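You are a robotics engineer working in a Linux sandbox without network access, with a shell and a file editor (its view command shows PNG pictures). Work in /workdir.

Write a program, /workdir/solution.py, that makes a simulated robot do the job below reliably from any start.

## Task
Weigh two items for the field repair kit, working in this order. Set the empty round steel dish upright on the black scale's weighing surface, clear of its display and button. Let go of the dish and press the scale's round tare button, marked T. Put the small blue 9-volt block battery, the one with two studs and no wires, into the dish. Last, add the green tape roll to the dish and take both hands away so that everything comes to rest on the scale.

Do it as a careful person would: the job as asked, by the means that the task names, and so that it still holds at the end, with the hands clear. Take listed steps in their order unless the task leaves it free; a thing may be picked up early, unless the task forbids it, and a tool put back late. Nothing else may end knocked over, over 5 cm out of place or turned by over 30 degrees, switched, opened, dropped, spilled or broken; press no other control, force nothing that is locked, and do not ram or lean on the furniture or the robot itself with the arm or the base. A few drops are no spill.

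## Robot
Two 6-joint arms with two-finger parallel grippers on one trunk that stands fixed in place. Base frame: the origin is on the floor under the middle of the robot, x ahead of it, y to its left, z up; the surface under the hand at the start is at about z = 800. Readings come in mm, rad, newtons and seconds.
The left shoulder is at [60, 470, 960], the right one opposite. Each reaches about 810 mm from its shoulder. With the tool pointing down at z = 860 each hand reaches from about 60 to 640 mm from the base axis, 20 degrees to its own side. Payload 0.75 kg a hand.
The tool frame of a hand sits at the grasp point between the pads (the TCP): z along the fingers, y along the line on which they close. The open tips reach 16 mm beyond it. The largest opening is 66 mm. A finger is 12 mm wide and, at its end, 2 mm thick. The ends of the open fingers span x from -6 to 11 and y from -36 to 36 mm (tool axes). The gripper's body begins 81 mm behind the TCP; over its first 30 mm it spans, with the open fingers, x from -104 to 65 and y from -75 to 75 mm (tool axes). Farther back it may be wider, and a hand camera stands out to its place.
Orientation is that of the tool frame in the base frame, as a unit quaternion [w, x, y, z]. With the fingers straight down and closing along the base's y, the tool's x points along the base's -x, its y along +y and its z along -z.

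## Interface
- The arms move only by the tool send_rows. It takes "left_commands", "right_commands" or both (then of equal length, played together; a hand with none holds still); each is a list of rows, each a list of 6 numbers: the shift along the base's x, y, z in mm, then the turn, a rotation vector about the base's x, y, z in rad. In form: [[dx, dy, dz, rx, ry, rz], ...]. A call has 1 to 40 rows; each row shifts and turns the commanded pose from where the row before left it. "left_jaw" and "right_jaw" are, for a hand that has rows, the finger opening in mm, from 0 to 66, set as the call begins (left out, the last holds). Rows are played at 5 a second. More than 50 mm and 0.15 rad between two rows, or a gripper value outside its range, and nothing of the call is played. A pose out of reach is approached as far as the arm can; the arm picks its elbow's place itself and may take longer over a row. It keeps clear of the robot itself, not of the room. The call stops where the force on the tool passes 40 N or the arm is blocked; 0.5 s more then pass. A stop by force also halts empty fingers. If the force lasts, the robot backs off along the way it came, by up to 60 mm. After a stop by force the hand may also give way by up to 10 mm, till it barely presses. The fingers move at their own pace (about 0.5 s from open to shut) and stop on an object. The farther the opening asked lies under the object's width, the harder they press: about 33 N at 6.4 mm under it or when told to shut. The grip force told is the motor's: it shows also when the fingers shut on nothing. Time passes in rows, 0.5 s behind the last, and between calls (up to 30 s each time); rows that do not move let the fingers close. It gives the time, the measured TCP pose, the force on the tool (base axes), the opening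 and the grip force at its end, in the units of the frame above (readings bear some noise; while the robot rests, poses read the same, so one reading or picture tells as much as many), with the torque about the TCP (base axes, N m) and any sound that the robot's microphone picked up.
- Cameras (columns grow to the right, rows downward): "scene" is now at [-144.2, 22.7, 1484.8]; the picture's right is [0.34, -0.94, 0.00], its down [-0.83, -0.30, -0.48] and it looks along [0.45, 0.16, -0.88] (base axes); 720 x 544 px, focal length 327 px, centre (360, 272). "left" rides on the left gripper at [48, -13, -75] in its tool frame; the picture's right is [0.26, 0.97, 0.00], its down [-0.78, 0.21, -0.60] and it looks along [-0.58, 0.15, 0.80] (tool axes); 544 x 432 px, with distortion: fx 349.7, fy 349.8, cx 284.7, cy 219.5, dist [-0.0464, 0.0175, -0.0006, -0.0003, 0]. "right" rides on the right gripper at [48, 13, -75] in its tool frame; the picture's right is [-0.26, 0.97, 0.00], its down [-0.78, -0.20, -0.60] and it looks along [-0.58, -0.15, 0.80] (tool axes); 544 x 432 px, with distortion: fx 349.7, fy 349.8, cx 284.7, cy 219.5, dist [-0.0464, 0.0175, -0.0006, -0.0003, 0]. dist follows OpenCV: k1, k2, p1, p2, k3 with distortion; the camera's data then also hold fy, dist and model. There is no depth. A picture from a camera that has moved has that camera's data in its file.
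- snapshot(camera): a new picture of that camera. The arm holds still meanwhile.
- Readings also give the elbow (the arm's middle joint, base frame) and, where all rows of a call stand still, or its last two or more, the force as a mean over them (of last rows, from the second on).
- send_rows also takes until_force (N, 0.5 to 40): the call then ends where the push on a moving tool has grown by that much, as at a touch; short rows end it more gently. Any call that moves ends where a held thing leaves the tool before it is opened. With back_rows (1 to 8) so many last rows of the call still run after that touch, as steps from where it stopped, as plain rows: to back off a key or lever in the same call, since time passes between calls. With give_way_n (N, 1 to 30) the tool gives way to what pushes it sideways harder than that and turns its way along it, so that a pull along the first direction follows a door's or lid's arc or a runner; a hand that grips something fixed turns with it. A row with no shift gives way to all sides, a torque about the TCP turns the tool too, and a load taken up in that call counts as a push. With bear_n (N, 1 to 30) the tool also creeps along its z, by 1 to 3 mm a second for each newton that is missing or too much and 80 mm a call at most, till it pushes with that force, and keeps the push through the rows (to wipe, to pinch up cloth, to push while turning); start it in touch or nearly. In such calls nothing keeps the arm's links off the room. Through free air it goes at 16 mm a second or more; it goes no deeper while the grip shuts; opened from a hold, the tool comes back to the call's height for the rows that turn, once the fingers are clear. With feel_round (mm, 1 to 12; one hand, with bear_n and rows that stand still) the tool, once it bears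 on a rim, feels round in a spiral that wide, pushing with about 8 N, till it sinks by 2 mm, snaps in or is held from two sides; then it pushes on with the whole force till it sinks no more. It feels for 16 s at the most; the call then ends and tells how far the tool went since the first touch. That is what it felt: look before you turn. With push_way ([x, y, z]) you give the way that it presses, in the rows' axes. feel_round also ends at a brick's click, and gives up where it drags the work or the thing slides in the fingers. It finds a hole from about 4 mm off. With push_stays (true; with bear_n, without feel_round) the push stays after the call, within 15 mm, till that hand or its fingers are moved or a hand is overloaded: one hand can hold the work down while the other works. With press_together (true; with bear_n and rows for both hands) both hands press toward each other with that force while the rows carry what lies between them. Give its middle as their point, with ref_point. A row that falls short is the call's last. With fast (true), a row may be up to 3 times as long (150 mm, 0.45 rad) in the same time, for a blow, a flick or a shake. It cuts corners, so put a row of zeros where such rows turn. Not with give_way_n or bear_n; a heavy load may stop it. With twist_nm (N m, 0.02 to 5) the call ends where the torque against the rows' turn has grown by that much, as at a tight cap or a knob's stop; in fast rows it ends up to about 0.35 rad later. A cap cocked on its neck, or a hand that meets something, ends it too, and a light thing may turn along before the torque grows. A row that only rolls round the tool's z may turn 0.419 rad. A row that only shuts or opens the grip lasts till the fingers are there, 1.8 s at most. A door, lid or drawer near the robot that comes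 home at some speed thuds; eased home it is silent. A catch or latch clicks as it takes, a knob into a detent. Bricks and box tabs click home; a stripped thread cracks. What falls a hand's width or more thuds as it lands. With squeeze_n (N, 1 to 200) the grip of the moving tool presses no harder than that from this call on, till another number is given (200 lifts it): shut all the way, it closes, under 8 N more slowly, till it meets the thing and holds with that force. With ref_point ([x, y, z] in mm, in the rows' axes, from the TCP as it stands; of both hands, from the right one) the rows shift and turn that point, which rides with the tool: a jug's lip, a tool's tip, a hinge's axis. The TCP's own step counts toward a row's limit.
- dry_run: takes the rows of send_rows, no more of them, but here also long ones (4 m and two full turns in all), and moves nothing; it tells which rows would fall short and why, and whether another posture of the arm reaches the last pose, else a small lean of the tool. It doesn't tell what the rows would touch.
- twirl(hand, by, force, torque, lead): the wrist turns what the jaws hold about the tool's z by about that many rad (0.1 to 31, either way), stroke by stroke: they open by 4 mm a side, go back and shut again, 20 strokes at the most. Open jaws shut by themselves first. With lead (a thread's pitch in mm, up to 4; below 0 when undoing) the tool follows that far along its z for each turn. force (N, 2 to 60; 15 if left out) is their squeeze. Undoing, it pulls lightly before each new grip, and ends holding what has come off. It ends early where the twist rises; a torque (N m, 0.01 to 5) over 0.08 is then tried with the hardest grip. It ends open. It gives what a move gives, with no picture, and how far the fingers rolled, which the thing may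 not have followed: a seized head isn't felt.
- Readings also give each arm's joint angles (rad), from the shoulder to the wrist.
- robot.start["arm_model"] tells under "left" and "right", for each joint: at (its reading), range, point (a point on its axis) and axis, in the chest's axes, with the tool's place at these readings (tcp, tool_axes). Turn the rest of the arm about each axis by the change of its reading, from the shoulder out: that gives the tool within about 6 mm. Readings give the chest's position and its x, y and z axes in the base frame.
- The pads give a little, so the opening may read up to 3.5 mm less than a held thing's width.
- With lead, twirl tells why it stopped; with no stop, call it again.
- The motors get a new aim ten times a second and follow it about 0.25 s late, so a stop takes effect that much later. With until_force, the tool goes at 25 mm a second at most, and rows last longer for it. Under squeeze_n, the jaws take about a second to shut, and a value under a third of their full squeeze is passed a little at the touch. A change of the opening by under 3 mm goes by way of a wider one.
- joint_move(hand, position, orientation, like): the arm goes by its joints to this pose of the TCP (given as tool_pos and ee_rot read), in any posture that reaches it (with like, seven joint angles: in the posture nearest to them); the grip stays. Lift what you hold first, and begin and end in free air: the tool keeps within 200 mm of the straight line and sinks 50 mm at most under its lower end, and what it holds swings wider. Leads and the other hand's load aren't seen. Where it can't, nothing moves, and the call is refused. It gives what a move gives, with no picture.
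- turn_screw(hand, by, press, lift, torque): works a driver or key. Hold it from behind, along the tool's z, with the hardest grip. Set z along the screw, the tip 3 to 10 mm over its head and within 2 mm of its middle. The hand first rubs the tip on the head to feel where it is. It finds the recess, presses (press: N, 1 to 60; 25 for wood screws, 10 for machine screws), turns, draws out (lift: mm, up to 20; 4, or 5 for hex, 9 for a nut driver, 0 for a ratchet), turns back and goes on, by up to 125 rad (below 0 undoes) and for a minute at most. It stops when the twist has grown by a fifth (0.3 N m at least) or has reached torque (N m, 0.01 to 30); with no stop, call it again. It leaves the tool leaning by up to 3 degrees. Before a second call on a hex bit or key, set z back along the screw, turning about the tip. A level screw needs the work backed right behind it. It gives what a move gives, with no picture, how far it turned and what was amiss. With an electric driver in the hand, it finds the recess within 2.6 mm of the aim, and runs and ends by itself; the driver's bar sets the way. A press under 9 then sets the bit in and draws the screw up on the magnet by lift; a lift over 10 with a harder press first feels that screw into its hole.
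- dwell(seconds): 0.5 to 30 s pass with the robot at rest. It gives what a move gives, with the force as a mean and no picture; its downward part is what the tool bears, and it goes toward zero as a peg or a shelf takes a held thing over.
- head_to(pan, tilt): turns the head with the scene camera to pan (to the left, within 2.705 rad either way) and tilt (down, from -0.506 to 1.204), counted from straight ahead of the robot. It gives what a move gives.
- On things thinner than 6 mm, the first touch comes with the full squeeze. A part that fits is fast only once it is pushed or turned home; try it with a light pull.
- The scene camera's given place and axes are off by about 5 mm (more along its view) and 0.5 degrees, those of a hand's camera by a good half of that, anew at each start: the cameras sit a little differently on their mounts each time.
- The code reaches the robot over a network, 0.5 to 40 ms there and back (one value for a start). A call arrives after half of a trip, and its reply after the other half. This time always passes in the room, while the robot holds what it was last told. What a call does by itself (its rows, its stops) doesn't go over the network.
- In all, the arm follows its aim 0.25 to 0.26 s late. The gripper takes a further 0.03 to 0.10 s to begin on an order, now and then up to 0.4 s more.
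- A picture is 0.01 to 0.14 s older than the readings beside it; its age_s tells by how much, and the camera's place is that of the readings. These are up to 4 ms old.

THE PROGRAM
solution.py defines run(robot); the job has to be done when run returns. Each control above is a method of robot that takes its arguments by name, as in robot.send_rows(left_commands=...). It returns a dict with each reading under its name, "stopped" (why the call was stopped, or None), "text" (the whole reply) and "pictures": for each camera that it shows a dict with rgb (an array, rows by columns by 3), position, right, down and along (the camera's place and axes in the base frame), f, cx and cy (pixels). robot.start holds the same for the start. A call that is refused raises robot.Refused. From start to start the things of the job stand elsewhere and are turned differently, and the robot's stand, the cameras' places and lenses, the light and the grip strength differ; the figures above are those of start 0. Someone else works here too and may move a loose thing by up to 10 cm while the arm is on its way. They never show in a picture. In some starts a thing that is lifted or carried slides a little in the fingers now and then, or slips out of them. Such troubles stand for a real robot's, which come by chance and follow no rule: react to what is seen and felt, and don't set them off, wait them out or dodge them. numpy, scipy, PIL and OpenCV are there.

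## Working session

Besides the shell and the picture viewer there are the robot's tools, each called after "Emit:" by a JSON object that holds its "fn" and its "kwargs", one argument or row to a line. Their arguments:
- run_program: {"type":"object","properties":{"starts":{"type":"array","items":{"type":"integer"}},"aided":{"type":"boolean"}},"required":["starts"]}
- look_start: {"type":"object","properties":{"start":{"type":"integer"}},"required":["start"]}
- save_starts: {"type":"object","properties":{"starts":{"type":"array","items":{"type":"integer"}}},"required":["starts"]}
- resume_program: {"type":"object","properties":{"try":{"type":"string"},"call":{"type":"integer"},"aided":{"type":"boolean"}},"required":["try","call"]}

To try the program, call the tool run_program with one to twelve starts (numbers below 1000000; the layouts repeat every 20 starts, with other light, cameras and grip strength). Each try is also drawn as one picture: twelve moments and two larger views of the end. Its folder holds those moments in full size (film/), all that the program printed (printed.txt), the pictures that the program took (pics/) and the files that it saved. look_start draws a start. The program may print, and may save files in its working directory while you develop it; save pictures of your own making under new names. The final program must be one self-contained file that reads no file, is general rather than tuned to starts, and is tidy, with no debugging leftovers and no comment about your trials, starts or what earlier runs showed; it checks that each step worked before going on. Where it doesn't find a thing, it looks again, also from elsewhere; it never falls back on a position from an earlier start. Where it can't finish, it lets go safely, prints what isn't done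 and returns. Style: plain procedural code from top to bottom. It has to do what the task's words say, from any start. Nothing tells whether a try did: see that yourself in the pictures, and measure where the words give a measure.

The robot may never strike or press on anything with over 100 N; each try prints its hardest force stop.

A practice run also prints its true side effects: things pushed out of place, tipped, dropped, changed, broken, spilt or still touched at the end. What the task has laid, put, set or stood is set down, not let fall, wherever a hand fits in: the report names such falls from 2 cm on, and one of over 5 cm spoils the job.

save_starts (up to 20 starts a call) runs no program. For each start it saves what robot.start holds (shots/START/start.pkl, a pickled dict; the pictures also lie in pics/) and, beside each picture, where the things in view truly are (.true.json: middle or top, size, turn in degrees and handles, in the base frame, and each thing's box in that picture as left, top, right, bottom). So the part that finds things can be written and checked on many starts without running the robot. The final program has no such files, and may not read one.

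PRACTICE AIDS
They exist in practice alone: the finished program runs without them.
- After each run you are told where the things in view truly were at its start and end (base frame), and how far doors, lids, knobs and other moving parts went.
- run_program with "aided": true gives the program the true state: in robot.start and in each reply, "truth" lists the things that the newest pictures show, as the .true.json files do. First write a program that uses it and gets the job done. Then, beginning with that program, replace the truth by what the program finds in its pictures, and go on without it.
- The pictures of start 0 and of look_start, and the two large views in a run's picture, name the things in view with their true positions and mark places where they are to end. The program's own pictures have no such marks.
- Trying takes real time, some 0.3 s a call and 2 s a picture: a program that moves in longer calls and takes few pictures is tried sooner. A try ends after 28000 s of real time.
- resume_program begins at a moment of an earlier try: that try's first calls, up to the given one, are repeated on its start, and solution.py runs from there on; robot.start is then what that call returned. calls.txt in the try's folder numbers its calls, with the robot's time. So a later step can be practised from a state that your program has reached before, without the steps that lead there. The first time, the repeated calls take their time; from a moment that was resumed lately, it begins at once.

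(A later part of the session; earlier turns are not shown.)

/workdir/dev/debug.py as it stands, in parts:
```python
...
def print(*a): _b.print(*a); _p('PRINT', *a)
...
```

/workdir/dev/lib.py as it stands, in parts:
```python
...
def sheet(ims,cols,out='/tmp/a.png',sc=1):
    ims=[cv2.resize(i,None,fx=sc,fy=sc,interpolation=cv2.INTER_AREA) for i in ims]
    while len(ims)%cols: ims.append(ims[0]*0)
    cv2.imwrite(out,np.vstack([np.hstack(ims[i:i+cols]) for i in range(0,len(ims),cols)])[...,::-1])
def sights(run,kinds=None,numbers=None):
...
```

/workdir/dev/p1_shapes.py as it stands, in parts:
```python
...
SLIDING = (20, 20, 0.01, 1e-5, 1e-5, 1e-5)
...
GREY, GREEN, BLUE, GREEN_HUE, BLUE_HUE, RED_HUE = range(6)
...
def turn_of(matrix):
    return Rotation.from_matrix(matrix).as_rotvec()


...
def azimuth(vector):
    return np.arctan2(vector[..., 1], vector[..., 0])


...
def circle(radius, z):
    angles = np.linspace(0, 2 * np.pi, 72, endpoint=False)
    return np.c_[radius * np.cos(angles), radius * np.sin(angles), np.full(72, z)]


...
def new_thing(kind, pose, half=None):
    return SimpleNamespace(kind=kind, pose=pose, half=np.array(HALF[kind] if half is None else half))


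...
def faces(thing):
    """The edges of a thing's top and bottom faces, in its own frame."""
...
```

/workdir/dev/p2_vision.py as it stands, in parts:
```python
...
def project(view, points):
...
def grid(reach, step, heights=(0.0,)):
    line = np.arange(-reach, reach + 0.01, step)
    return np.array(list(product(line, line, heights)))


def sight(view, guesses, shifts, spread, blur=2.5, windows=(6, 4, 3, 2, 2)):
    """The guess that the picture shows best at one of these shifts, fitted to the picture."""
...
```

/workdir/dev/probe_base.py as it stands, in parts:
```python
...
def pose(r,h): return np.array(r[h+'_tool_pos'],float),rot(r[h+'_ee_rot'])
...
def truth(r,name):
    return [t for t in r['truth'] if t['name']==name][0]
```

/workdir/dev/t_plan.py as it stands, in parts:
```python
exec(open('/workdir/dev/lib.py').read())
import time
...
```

View /tmp/a.png

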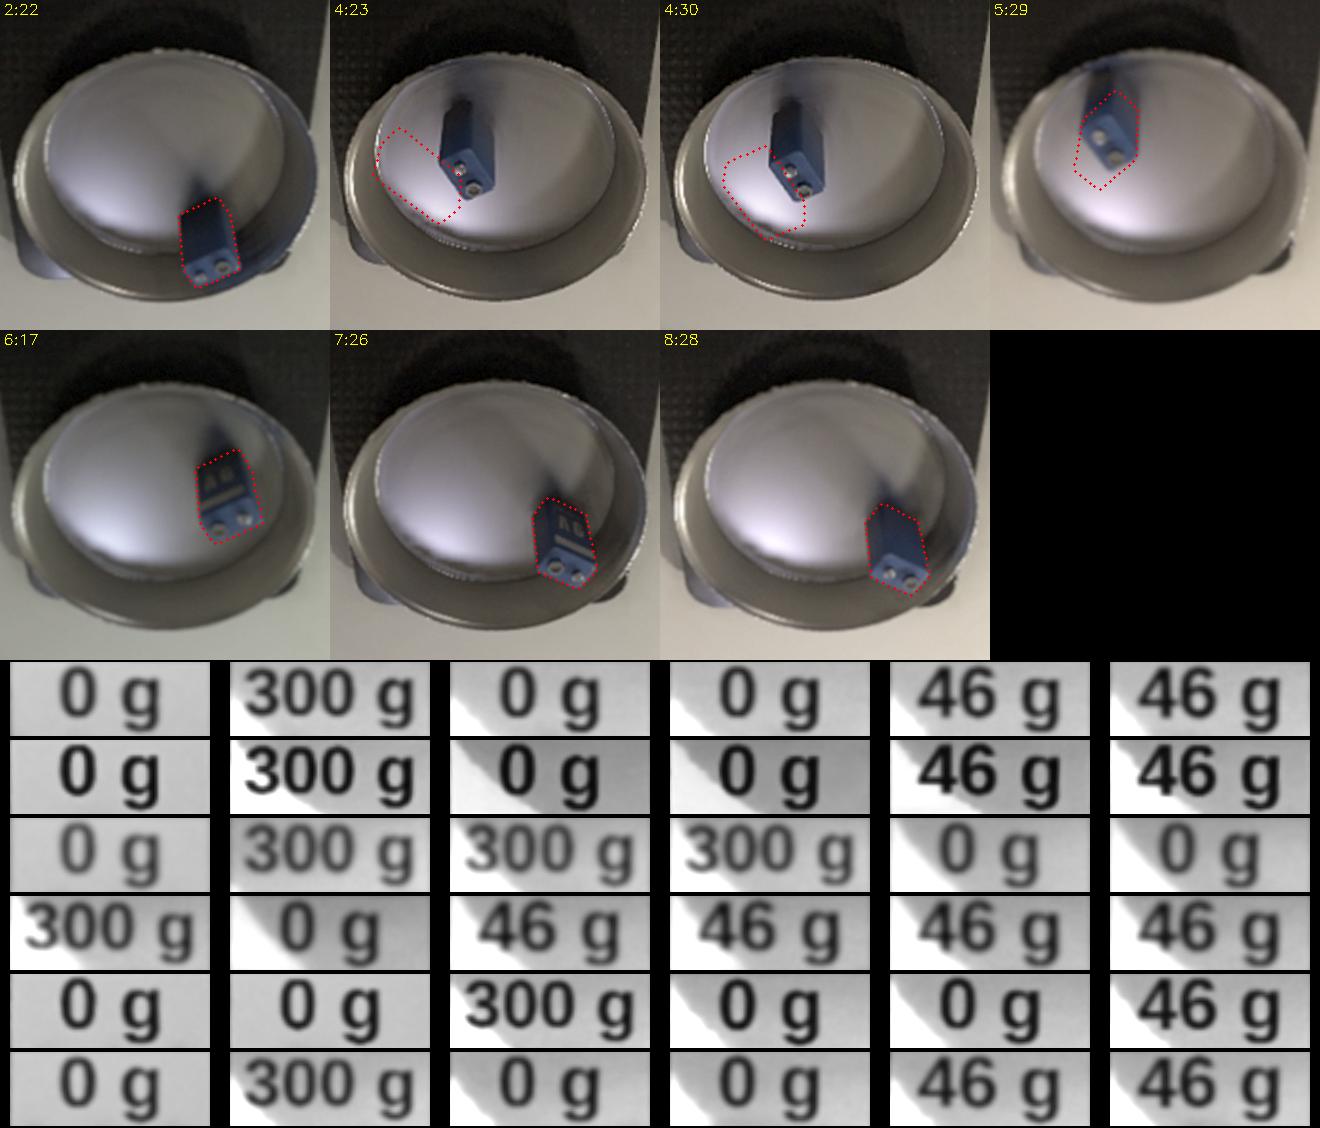

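```bash
cd /workdir; cat > /tmp/c.py <<'E'
exec(open('/workdir/dev/lib.py').read())
cols=[]
for run,n in (('009_start4',23),('009_start5',29),('009_start6',17),('009_start2',22),('009_start4',51),('009_start7',21),('009_start2',12)):
    for S in sights('runs/'+run,['battery'],[n,n+1]):
        t=S.truth; th=new_thing('battery',(S.seen.pose[0],np.eye(3)))
        c=S.guesses[0].pose[0] if len(S.args['shifts'])>1400 else S.seen.pose[0]
        u=project(S.view,c+circle(70 if len(S.args['shifts'])>1400 else 35,10)); m=u.mean(0); h=np.ptp(u,axis=0).max()*.55; s=95/h; M=np.array([[s,0,95-s*m[0]],[0,s,95-s*m[1]]])
        W=lambda im: cv2.warpAffine(im.astype(np.float32),M,(190,190),flags=cv2.INTER_LINEAR)
        v=S.view; grey=v.signals[GREY]
        L=[255*(W(S.rgb)/255).clip(0,1)**.7]+[np.repeat(W(x)[...,None],3,2) for x in (128+v.signals[BLUE]/v.light*150, v.signals[BLUE_HUE]/v.light*255, 60+v.signals[BLUE]/(grey+10)*200)]
        cols.append(np.vstack(L).clip(0,255).astype(np.uint8)); break
sheet(cols,len(cols))
E
python3 /tmp/c.py
```

```text
(no output)
```

View /tmp/a.png

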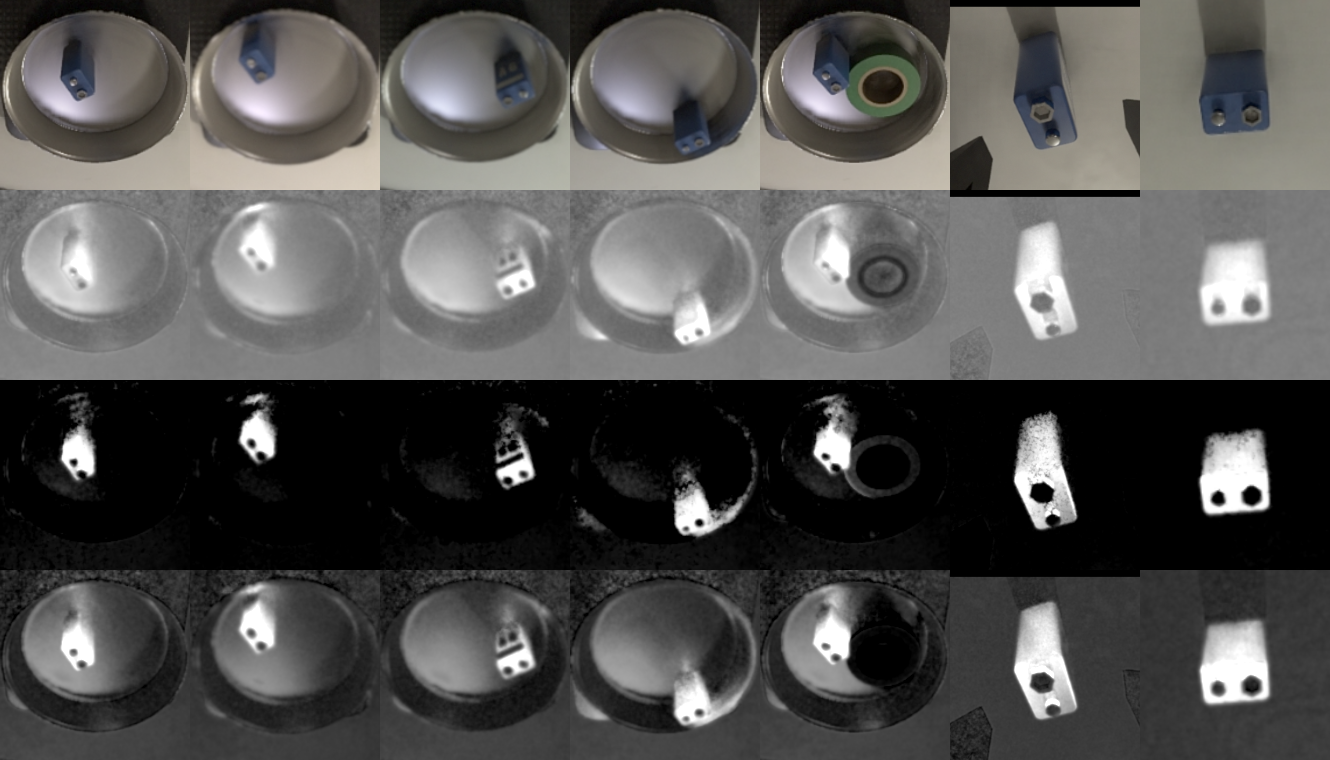

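```bash
cd /workdir; cat > dev/t_bat.py <<'E'
exec(open('/workdir/dev/lib.py').read())
_c=contours
VAR={'blue':lambda w,t:[(w,BLUE,1,80)],'hue':lambda w,t:[(w,BLUE_HUE,1,80)],'hue+grey':lambda w,t:[(w,BLUE_HUE,1,80),(w,GREY,-1,40)],'hue+grey2':lambda w,t:[(w,BLUE_HUE,1,50),(w,GREY,-1,50)]}
def contours(thing,eye):
    if thing.kind!='battery': return _c(thing,eye)
    top,b=faces(thing); return cur(np.vstack([top,b]),top)
R={k:[] for k in VAR}
for run in sorted(sum([glob.glob(f'runs/{a}*') for a in sys.argv[1:]],[])):
    derr=None;last=None
    for S in sights(run,['battery','dish']):
        if S.truth is None: continue
        if S.seen.kind=='dish': derr=S.seen.pose[0]-S.truth['centre']; continue
        ind=S.truth['centre'][2]>840
        if ind and last==S.truth['centre']: continue
        last=S.truth['centre']; o=f"{run[-2:]}:{S.n:2d} {'dish' if ind else 'far ' if len(S.guesses)>1 else 'near'}"
        for k,cur in VAR.items():
            s=sight(S.view,S.guesses,S.args['shifts'],S.args['spread'],*S.args['a'],**S.args['k'])
            e=(s.pose[0]-S.truth['centre']-(derr if ind else 0))[:2]; ye=(np.degrees(azimuth(s.pose[1][:,0]))-S.truth['yaw']+90)%180-90
            o+=f" | {'L' if s.half[2]<20 else ' '}{e[0]:5.1f}{e[1]:5.1f} y{ye:4.0f} s{s.score:.2f} q{s.quality:.2f}"
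        print(o,flush=True)
E
python3 dev/t_bat.py 009
```

```text
t2:12 far  |  -20.1 -2.9 y  -3 s0.57 q0.86 |  -20.4 -3.1 y  -3 s0.65 q0.79 |  -20.4 -3.0 y  -3 s0.63 q0.83 |  -20.3 -3.0 y  -4 s0.64 q0.90
t2:13 near |  -24.1 -6.2 y  -2 s0.75 q0.94 |  -24.1 -6.2 y  -2 s0.82 q0.96 |  -24.2 -6.2 y  -2 s0.75 q0.92 |  -24.3 -6.2 y  -2 s0.72 q0.91
t2:14 near |  -24.1 -6.4 y  -2 s0.68 q0.89 |  -24.2 -6.5 y  -2 s0.73 q0.81 |  -24.3 -6.5 y  -2 s0.67 q0.77 |  -24.3 -6.5 y  -2 s0.64 q0.78
t2:17 far  |   -9.5 -2.8 y  -3 s0.64 q0.94 |   -9.7 -2.8 y  -4 s0.78 q0.96 |   -9.8 -3.1 y  -2 s0.76 q0.94 |   -9.8 -3.1 y  -1 s0.75 q0.94
t2:18 near |   -9.6 -2.6 y  -3 s0.66 q0.92 |   -9.5 -2.7 y   0 s0.75 q0.94 |   -9.5 -2.7 y   1 s0.71 q0.91 |   -9.5 -2.7 y   1 s0.70 q0.91
t2:22 dish |    2.8  0.5 y  -1 s0.51 q0.71 |    6.5  2.0 y   3 s0.59 q0.63 |    7.3  0.4 y -23 s0.45 q0.52 |   10.0  0.3 y -20 s0.39 q0.45
t4:12 far  |   14.6 10.7 y   2 s0.61 q0.87 |   14.2 10.5 y   2 s0.68 q0.84 |   14.2 10.4 y   1 s0.63 q0.86 |   14.2 10.4 y   0 s0.64 q0.91
t4:13 near |   10.1  7.9 y  -0 s0.69 q0.89 |    9.9  7.9 y  -1 s0.71 q0.72 |    9.9  7.9 y  -1 s0.65 q0.70 |    9.8  7.9 y  -1 s0.63 q0.72
t4:14 near |   10.5  7.8 y  -1 s0.69 q0.91 |   10.4  7.8 y  -1 s0.72 q0.82 |   10.3  7.8 y  -1 s0.68 q0.73 |   10.3  7.8 y  -1 s0.66 q0.73
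t4:17 far  |    3.4 -0.6 y   1 s0.65 q0.82 |    3.0 -0.7 y   0 s0.74 q0.80 |    3.0 -0.7 y   0 s0.75 q0.84 |    3.1 -0.6 y   0 s0.74 q0.90
t4:18 near |    0.0 -4.0 y  -1 s0.66 q0.89 |   -0.0 -4.5 y   1 s0.75 q0.90 |   -0.0 -4.4 y   2 s0.71 q0.89 |    0.0 -4.5 y   2 s0.70 q0.89
t4:19 near |    0.4 -4.1 y   0 s0.61 q0.84 |    0.4 -4.4 y   1 s0.69 q0.83 |    0.4 -4.3 y   1 s0.64 q0.80 |    0.4 -4.3 y   1 s0.61 q0.79
t4:23 dish | L 22.6-25.7 y  16 s0.39 q0.46 |   -0.6  0.7 y  -4 s0.58 q0.73 |   -0.2  0.6 y  -1 s0.59 q0.77 |   -0.2  0.6 y   0 s0.60 q0.81
t4:37 dish | L 35.4-19.6 y   6 s0.41 q0.49 |    1.3  0.4 y  -7 s0.54 q0.70 |    0.7  0.2 y  -3 s0.57 q0.75 |    0.8  0.1 y  -2 s0.61 q0.78
t4:44 dish | L 43.0-15.5 y  -6 s0.41 q0.49 |    0.4 -0.3 y  -4 s0.53 q0.63 |    0.3 -0.3 y  -2 s0.57 q0.76 |    0.3 -0.3 y  -1 s0.59 q0.80
t5:20 far  |   -5.4 14.5 y  -0 s0.61 q0.90 |   -6.0 14.4 y  -0 s0.65 q0.74 |   -6.1 14.6 y   0 s0.57 q0.71 |   -6.1 14.6 y  -0 s0.54 q0.71
t5:21 near |   -7.4 12.6 y  -4 s0.63 q0.85 |   -7.6 12.3 y  -6 s0.67 q0.67 |   -7.9 12.7 y  -4 s0.59 q0.64 |   -7.9 12.7 y  -3 s0.57 q0.69
t5:24 far  |   -6.1  6.5 y  -2 s0.61 q0.83 |   -6.0  6.7 y  -1 s0.60 q0.79 |   -6.5  6.4 y  -1 s0.55 q0.72 |   -6.7  6.3 y  -1 s0.52 q0.71
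t5:25 near |   -5.5  6.6 y  -2 s0.69 q0.85 |   -5.6  6.7 y  -1 s0.70 q0.89 |   -5.6  6.6 y  -1 s0.64 q0.76 |   -5.7  6.5 y  -1 s0.62 q0.68
t5:29 dish |    9.8 -1.7 y -77 s0.38 q0.48 |    0.0  0.9 y  -5 s0.59 q0.67 |   -0.4  0.8 y  -3 s0.55 q0.71 |   -0.3  0.8 y  -2 s0.54 q0.72
t6:12 far  |   12.2  9.7 y   2 s0.38 q0.65 |   12.1  9.6 y   2 s0.49 q0.74 |   11.9  9.6 y   2 s0.51 q0.80 |   11.7  9.5 y   1 s0.53 q0.82
t6:13 near |   12.6  7.3 y   4 s0.58 q0.79 |   12.4  7.2 y   4 s0.70 q0.71 |   12.4  7.2 y   4 s0.67 q0.68 |   12.4  7.3 y   4 s0.65 q0.68
t6:17 dish |    2.7  0.7 y   0 s0.40 q0.61 |    2.6  0.8 y  -1 s0.56 q0.93 |    2.5  0.7 y  -1 s0.46 q0.75 |   -7.8 -3.2 y  48 s0.45 q0.65
t7:16 far  |    2.7  7.5 y  -1 s0.54 q0.84 |    2.4  7.5 y   0 s0.58 q0.77 |    2.3  7.4 y   0 s0.56 q0.82 |    2.3  7.4 y   0 s0.56 q0.84
t7:17 near |    1.1  5.4 y  -0 s0.66 q0.88 |    1.1  5.4 y  -1 s0.69 q0.90 |    1.1  5.4 y  -2 s0.61 q0.81 |    1.0  5.4 y  -1 s0.57 q0.74
t7:20 far  |    1.1  2.3 y  -3 s0.53 q0.74 |    1.1  2.3 y  -3 s0.59 q0.74 |    0.7  2.2 y  -2 s0.55 q0.76 |    0.7  2.2 y  -1 s0.54 q0.75
t7:21 near |    5.0  0.1 y  -1 s0.53 q0.63 |    4.9  0.0 y  -1 s0.61 q0.66 |    4.9  0.0 y  -1 s0.58 q0.65 |    4.9 -0.1 y  -1 s0.57 q0.64
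t7:22 near |    4.6  0.6 y  -1 s0.58 q0.77 |    4.6  0.5 y  -0 s0.65 q0.86 |    4.6  0.5 y   0 s0.63 q0.82 |    4.6  0.6 y  -0 s0.62 q0.80
t7:26 dish |    1.4  1.4 y   0 s0.54 q0.73 |    1.7  1.7 y  -5 s0.61 q0.90 |    1.3  1.3 y  -4 s0.42 q0.72 |    1.0  1.2 y  -7 s0.38 q0.65
t8:18 far  |   -6.8  0.2 y   3 s0.63 q0.91 |   -7.0 -0.0 y   3 s0.65 q0.81 |   -7.1 -0.0 y   2 s0.59 q0.82 |   -7.1 -0.1 y   2 s0.55 q0.79
t8:19 near |   -5.7 -1.4 y   2 s0.71 q0.90 |   -5.8 -1.4 y   2 s0.74 q0.84 |   -5.9 -1.4 y   2 s0.68 q0.82 |   -5.9 -1.4 y   1 s0.66 q0.79
t8:22 far  |    3.6  6.2 y  -2 s0.65 q0.96 |    3.3  6.0 y  -3 s0.75 q0.94 |    3.2  5.8 y  -2 s0.73 q0.96 |    3.4  5.8 y  -1 s0.72 q0.99
t8:23 near |    1.3  8.3 y   0 s0.64 q0.73 |    1.4  8.3 y  -0 s0.71 q0.81 |    1.4  8.2 y   0 s0.68 q0.77 |    1.5  8.2 y   0 s0.66 q0.79
t8:24 near |    1.1  8.7 y   0 s0.62 q0.76 |    1.0  8.7 y   0 s0.68 q0.77 |    1.2  8.6 y   0 s0.66 q0.76 |    0.4 10.2 y   0 s0.65 q0.65
t8:28 dish |    2.3  1.5 y  -1 s0.60 q0.80 |    2.1  1.5 y  -1 s0.66 q0.84 |    1.3  1.3 y  -7 s0.48 q0.65 |    0.9  1.2 y  -9 s0.41 q0.58
```

```bash
cd /workdir; grep -B16 "missed the dish" runs/009_start7/debug.txt | grep -v 'LOOK\|arm shift' | sed 's/  */ /g' | cut -c1-175; cat > /tmp/c.py <<'E'
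exec(open('/workdir/dev/lib.py').read())
for kind in ('scale','dish'):
  for run in sorted(glob.glob('runs/009*')):
    for S in sights(run,[kind]):
        if len(S.args['shifts'])==289 and not S.args['k'] and abs(S.args['shifts']).max()<11 or (kind=='dish' and len(S.args['shifts'])==441 and S.n<20):
            o=f'{kind} {run[-1]}:{S.n:2d}'
            for sp in (SLIDING,(20,20,3,1e-5,1e-5,1e-5),(20,20,3,.01,.01,.015 if kind=='scale' else 1e-5)):
                s=sight(S.view,S.guesses,grid(10,1.25,np.unique(np.round([-sp[2],0,sp[2]]))),sp)
                o+=f' | d{s.pose[0]-s.guess.pose[0]} r{np.degrees(turn_of(s.pose[1]@s.guess.pose[1].T))} q{s.quality:.2f}'
            print(o.replace('  ',' '),f'v{s.shown:.2f}')
E
python3 /tmp/c.py
```

```text
SEE 4 #20 right dish p[381. 94.6 821. ] d[ 3.2 -1.3 0. ] r[0. 0. 0.] half[75. 75. 21.] s0.53 q0.58 v0.38 true [380.0, 95.0, 821.0] tilt 0 err[ 1. -0.4 0. ]
 #21 t37.5 r n1 d[ 5. -1.5 4.3] got[ 5.5 -1.5 2.5] p[325.9, 55.4, 863.8] F[0.2, 2.1, -8.8] w39.9 g0.1 
SEE 5 #22 right dish p[380.9 94.8 821. ] d[-0.1 0.2 0. ] r[ 0. 0. -0.] half[75. 75. 21.] s0.55 q0.64 v0.41 true [380.0, 95.0, 821.0] tilt 0 err[ 0.9 -0.2 0. ]
 #23 t38.5 r n1 d[-0.7 0.2 -3.2] got[1.1 1.1 1.3] p[327.0, 56.5, 865.1] F[8.7, 17.8, -3.9] w39.9 g0.1 
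 #24 t39.2 r n1 d[-1.8 -0.9 -4.5] got[ 0. 0. -2.1] p[327.0, 56.5, 863.0] F[10.5, 20.8, -2.4] w39.9 g0.1 
 #25 t39.9 r n1 d[-1.8 -0.9 -2.4] got[-1.2 -1.2 -2.3] p[325.8, 55.3, 860.7] F[10.3, 20.8, -2.6] w39.9 g0.1 
 #26 t41.0 r n3 d[ -0.6 0.3 -27. ] got[-0.4 1.8 -7.8] p[325.4, 57.1, 852.9] F[3.1, 6.9, 3.8] w39.9 g0.0 
 #27 t42.0 r n2 d[ -0.2 -1.5 -19.2] got[ -0.6 -3.2 -16.5] p[324.8, 53.9, 836.4] F[-7.6, -18.9, 1.0] w39.9 g0.0 
 #28 t42.7 r n1 d[ 0.4 1.7 -8.7] got[ 0.7 2.5 -6.7] p[325.5, 56.4, 829.7] F[-1.6, -5.6, 5.4] w39.9 g0.1 
 #29 t43.4 r n1 d[-0.3 -0.8 -2. ] got[-0.2 0. -1.7] p[325.3, 56.4, 828.0] F[-1.8, -4.7, 4.9] w39.9 g0.0 
 #30 t49.5 r n4 d[0. 0. 0.] got[0.8 1.8 3. ] p[326.1, 58.2, 831.0] F[-3.7, -5.5, 7.1] w7.2 g33.3 {'right_jaw': 0.0} 
 #31 t51.0 r n4 d[0. 0. 0.] got[-0.4 -0.5 -1.8] p[325.7, 57.7, 829.2] F[1.1, 1.7, 5.3] w40.4 g0.1 {'right_jaw': 40.0} 
PRINT Trying again, as the fingers missed the dish.
scale 2: 8 | d[ 2.7 -0.1 0. ] r[ 0. 0. -0.] q0.85 | d[ 2.5 -0.1 0.7] r[-0. 0. -0.] q0.85 | d[ 2.1 -0.  1.5] r[-0.8 0.5 -0. ] q1.00 v0.36
scale 4: 8 | d[-1.9 -1.3 0. ] r[-0. 0. 0.] q0.76 | d[-1.9 -1.4 0.3] r[-0. 0. 0.] q0.71 | d[-2.7 -0.4 0.6] r[-0.7 0.3 1.1] q0.94 v0.39
scale 5:13 | d[2.8 0.5 0. ] r[ 0. 0. -0.] q0.43 | d[1.7 0.8 4. ] r[-0. 0. -0.] q0.81 | d[ 2.2 -1.1 3.4] r[-0.5 0.3 -1.3] q1.00 v0.40
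scale 5:16 | d[3.5 0.5 0. ] r[ 0. 0. -0.] q0.54 | d[2.4 0.7 4.1] r[-0. 0. -0.] q0.87 | d[ 2.9 -0.6 2.6] r[-0.6 0.4 -1. ] q1.00 v0.42
scale 6: 8 | d[4.1 4.4 0. ] r[ 0. 0. -0.] q0.56 | d[2.7 2.3 4.3] r[ 0. 0. -0.] q0.79 | d[3.5 0.4 2.6] r[-0.5 0.4 -1.4] q0.97 v0.42
scale 7:12 | d[ 4.4 -2.7 0. ] r[ 0. 0. -0.] q0.65 | d[ 3.4 -5.  3.2] r[ 0. 0. -0.] q0.83 | d[ 3.7 -5.9 2.7] r[ 0.1 0.2 -0.8] q0.89 v0.53
scale 8:14 | d[3. 1.2 0. ] r[ 0. 0. -0.] q0.62 | d[2.2 0.7 2.5] r[-0. 0. -0.] q0.79 | d[ 2.3 -0.2 2.1] r[-0.7 0.5 -0.7] q0.89 v0.44
dish 2: 3 | d[ 4.3 -3.4 0. ] r[ 0. -0. 0.] q0.67 | d[ 1.4 -2.  1.7] r[-0. -0. 0.] q0.77 | d[ 1.2 -3.3 3.3] r[0.1 1.2 0. ] q0.81 v0.41
dish 2: 4 | d[ 0.3 -0.5 0. ] r[ 0. -0. 0.] q0.66 | d[-3.6 2.3 1.5] r[ 0. 0. -0.] q0.82 | d[-2.6 -0.9 3.4] r[0.1 1.4 0. ] q0.88 v0.41
dish 2: 7 | d[ 2.7 -7.  0. ] r[-0. -0. -0.] q0.94 | d[ 1.2 -7.2 3.2] r[-0. 0. 0.] q0.97 | d[ 1.1 -7.2 3.3] r[-0.3 0.  0. ] q0.97 v1.00
dish 2:10 | d[ 1.9 -6.6 0. ] r[ 0. -0. -0.] q0.89 | d[ 0.4 -7.  3.6] r[-0. -0. -0.] q0.99 | d[ 0.4 -7.  3.5] r[-0.1 -0.1 -0. ] q0.99 v1.00
dish 2:16 | d[ 2. -6.4 0. ] r[-0. -0. -0.] q0.91 | d[ 0.5 -6.6 3.5] r[-0. -0. -0.] q0.97 | d[ 0.6 -6.7 3.3] r[-0.3 -0.1 -0. ] q0.97 v1.00
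dish 4: 3 | d[-2.4 -4.4 -0. ] r[0. 0. 0.] q0.76 | d[-0.4 -4.1 -4.8] r[-0. 0. -0.] q1.00 | d[-0.8 -4.2 -4.1] r[-0.1 0.3 -0. ] q1.00 v0.33
dish 4: 4 | d[ 0.2 0.3 -0. ] r[ 0. 0. -0.] q0.93 | d[ 1.8 0.7 -3.3] r[-0. 0. -0.] q1.00 | d[ 1.5 0.6 -2.8] r[-0.1 0.2 -0. ] q1.00 v0.33
dish 4: 7 | d[-2.8 0.8 0. ] r[ 0. -0. -0.] q0.98 | d[-4.4 0.7 2.9] r[0. 0. 0.] q0.99 | d[-4.5 0.7 3.1] r[0. 0.1 0. ] q0.99 v1.00
dish 4:10 | d[-2.9 1.4 0. ] r[ 0. -0. -0.] q0.67 | d[-5.  0.9 4.6] r[-0. -0. -0.] q0.99 | d[-4.4 0.9 4. ] r[-0.2 -0.4 -0. ] q0.99 v1.00
dish 4:16 | d[-3.3 2.1 0. ] r[0. 0. 0.] q0.59 | d[-5.8 1.2 6. ] r[-0. -0. 0.] q0.99 | d[-5.  1.1 5. ] r[-0.4 -0.6 0. ] q0.99 v1.00
dish 5: 3 | d[ 3.4 -4.4 -0. ] r[-0. -0. -0.] q0.78 | d[ 3.3 -2.2 -2.3] r[-0. -0. 0.] q0.84 | d[ 3.4 -2.1 -2.5] r[ 0.1 -0.1 -0. ] q0.82 v0.41
dish 5: 4 | d[-0. -0.1 -0. ] r[-0. -0. -0.] q0.79 | d[ 0.1 2.1 -2.4] r[ 0. 0. -0.] q0.83 | d[ 0.1 1.8 -2.3] r[ 0.3 0.2 -0. ] q0.81 v0.43
dish 5: 7 | d[0.7 1.3 0. ] r[ 0. -0. -0.] q0.95 | d[-0.9 0.9 3. ] r[-0. 0. 0.] q0.99 | d[-1.  0.9 3.2] r[-0.4 0.1 0. ] q0.99 v1.00
dish 5: 9 | d[ 0.2 -0.1 -0. ] r[0. 0. 0.] q0.79 | d[ 0.9 0.5 -3.2] r[-0. 0. -0.] q0.98 | d[ 0.7 0.3 -2.7] r[-0.2 0.2 -0. ] q0.98 v0.31
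dish 5:12 | d[ 0.1 -0.4 0. ] r[ 0. -0. -0.] q0.63 | d[-1.9 -0.5 5.9] r[-0. -0. -0.] q0.96 | d[-1.5 -0.6 5.2] r[-0.2 -0.4 -0. ] q0.96 v1.00
dish 5:15 | d[0.4 0.1 0. ] r[-0. -0. -0.] q0.80 | d[-1.4 0.  4.4] r[-0. -0. 0.] q0.97 | d[-1.4 -0.1 4.5] r[-0.4 0.  0. ] q0.98 v1.00
dish 5:18 | d[ 0.3 -0.2 0. ] r[-0. -0. -0.] q0.72 | d[-1.6 -0.3 4.8] r[-0. -0. 0.] q0.95 | d[-1.2 -0.4 4.3] r[-0.2 -0.3 0. ] q0.96 v1.00
dish 6: 3 | d[ 2.5 -2.2 -0. ] r[0. 0. 0.] q0.69 | d[-3.2 1.3 3.2] r[ 0. -0. -0.] q0.78 | d[-3.4 1.6 3.6] r[ 0.6 -0.9 -0. ] q0.93 v0.32
dish 6: 4 | d[ 0.3 -0.4 0. ] r[-0. 0. 0.] q0.66 | d[-1.2 -0.1 2.2] r[-0. 0. 0.] q0.59 | d[-0.6 -0.2 1.8] r[-0.3 0.5 0. ] q0.65 v0.33
dish 6: 7 | d[ 0. -8. 0.] r[-0. -0. 0.] q0.88 | d[-1.3 -7.9 2.8] r[-0. 0. 0.] q0.95 | d[-1.4 -8.  3. ] r[-0.2 0.1 0. ] q0.94 v1.00
dish 6:10 | d[-0.6 -7.3 0. ] r[-0. -0. -0.] q0.85 | d[-2.4 -7.5 4.1] r[-0. -0. 0.] q0.95 | d[-2.2 -7.6 3.8] r[-0.2 -0.1 0. ] q0.95 v1.00
dish 6:16 | d[-0.2 -6.8 0. ] r[-0. -0. -0.] q0.82 | d[-2.1 -7.2 4. ] r[-0. 0. -0.] q0.96 | d[-2.2 -7.3 4.1] r[-0.6 0. -0. ] q0.94 v1.00
dish 6:19 | d[-0.3 -7.1 0. ] r[-0. -0. -0.] q0.87 | d[-2.1 -7.3 3.8] r[-0. -0. -0.] q0.94 | d[-2.2 -7.5 4. ] r[-0.4 0.1 0. ] q0.97 v1.00
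dish 7: 3 | d[-7.3 0.8 0. ] r[ 0. 0. -0.] q0.64 | d[-5.6 -1.6 3.5] r[-0. -0. 0.] q0.78 | d[-5.6 -1.9 3.9] r[-0.3 -0.3 -0. ] q0.87 v0.41
dish 7: 4 | d[ 3.2 -1.3 0. ] r[0. 0. 0.] q0.58 | d[ 3.9 -2.6 1.9] r[ 0. 0. -0.] q0.62 | d[ 4.2 -2.6 1.9] r[ 0.3 0.3 -0. ] q0.67 v0.37
dish 7: 5 | d[-0.1 0.2 0. ] r[ 0. 0. -0.] q0.64 | d[ 0.6 -1.  1.9] r[ 0. 0. -0.] q0.63 | d[ 0.7 -0.7 1.5] r[ 0.3 0.2 -0. ] q0.67 v0.41
dish 7: 8 | d[-2.9 -0.4 0. ] r[0. 0. 0.] q0.64 | d[-1.7 -2.  2.4] r[ 0. -0. -0.] q0.74 | d[-2. -1.1 1.7] r[ 0.3 -0.3 -0. ] q0.66 v0.42
dish 7:11 | d[ 1.7 -1.6 0. ] r[ 0. -0. -0.] q0.87 | d[ 0.2 -1.9 3.3] r[0. 0. 0.] q0.97 | d[ 0.1 -2.  3.4] r[-0.  0.1 0. ] q0.97 v1.00
dish 7:14 | d[ 1.5 -1.2 0. ] r[-0. -0. -0.] q0.85 | d[ 0.2 -1.7 2.9] r[-0. 0. -0.] q0.97 | d[ 0. -1.8 3.1] r[-0.3 0.1 -0. ] q0.97 v1.00
dish 7:19 | d[ 1.6 -1.6 0. ] r[-0. -0. -0.] q0.90 | d[ 0.3 -1.8 2.7] r[-0. 0. 0.] q0.99 | d[ 0. -1.9 3. ] r[-0.2 0.2 0. ] q0.97 v1.00
dish 8: 3 | d[ 0. -9.6 0. ] r[-0. -0. -0.] q0.08 | d[-0.1 -9.5 0.1] r[-0. -0. -0.] q0.08 | d[ 1.3 -11.8 -1.8] r[ 0.1 0.2 -0. ] q0.11 v0.46
dish 8: 6 | d[ 3.9 -3.8 0. ] r[ 0. -0. -0.] q0.56 | d[1. 1.5 1.1] r[-0. -0. 0.] q0.95 | d[ 1.9 1.8 -0.2] r[-0.6 -1.2 0. ] q0.94 v0.45
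dish 8: 7 | d[-2.9 6.6 -0. ] r[ 0. 0. -0.] q0.72 | d[-2.5 5.1 1.8] r[-0. -0. -0.] q0.98 | d[-2.5 5.1 1.8] r[-0.2 -0.1 -0. ] q0.96 v0.48
dish 8: 8 | d[ 1. -3.9 0. ] r[ 0. 0. -0.] q0.71 | d[ 1.1 -4.8 1.4] r[-0. -0. 0.] q0.86 | d[ 1.1 -4.5 1.1] r[-0. -0.2 -0. ] q0.86 v0.43
dish 8: 9 | d[-1.  3.3 0. ] r[ 0. -0. 0.] q0.84 | d[-0.9 2.7 0.9] r[-0. -0. 0.] q0.92 | d[-0.9 2.5 1. ] r[-0.2 -0.1 0. ] q0.90 v0.44
dish 8:10 | d[ 0.5 1.2 -0. ] r[-0. 0. 0.] q0.75 | d[ 3.8 -6.6 2.9] r[ 0. -0. 0.] q0.72 | d[ 3.8 -5.6 2.1] r[ 0.2 -0.3 -0. ] q0.77 v0.41
dish 8:13 | d[-1.6 0.9 0. ] r[-0. -0. -0.] q0.86 | d[-3.1 0.4 3.4] r[-0. 0. 0.] q0.98 | d[-3.2 0.3 3.5] r[-0.4 0.1 0. ] q0.97 v1.00
dish 8:16 | d[-1.5 0.  0. ] r[-0. -0. -0.] q0.88 | d[-2.9 -0.1 3.1] r[-0. 0. -0.] q0.99 | d[-3.2 -0.1 3.4] r[-0.2 0.2 -0. ] q0.98 v1.00
```

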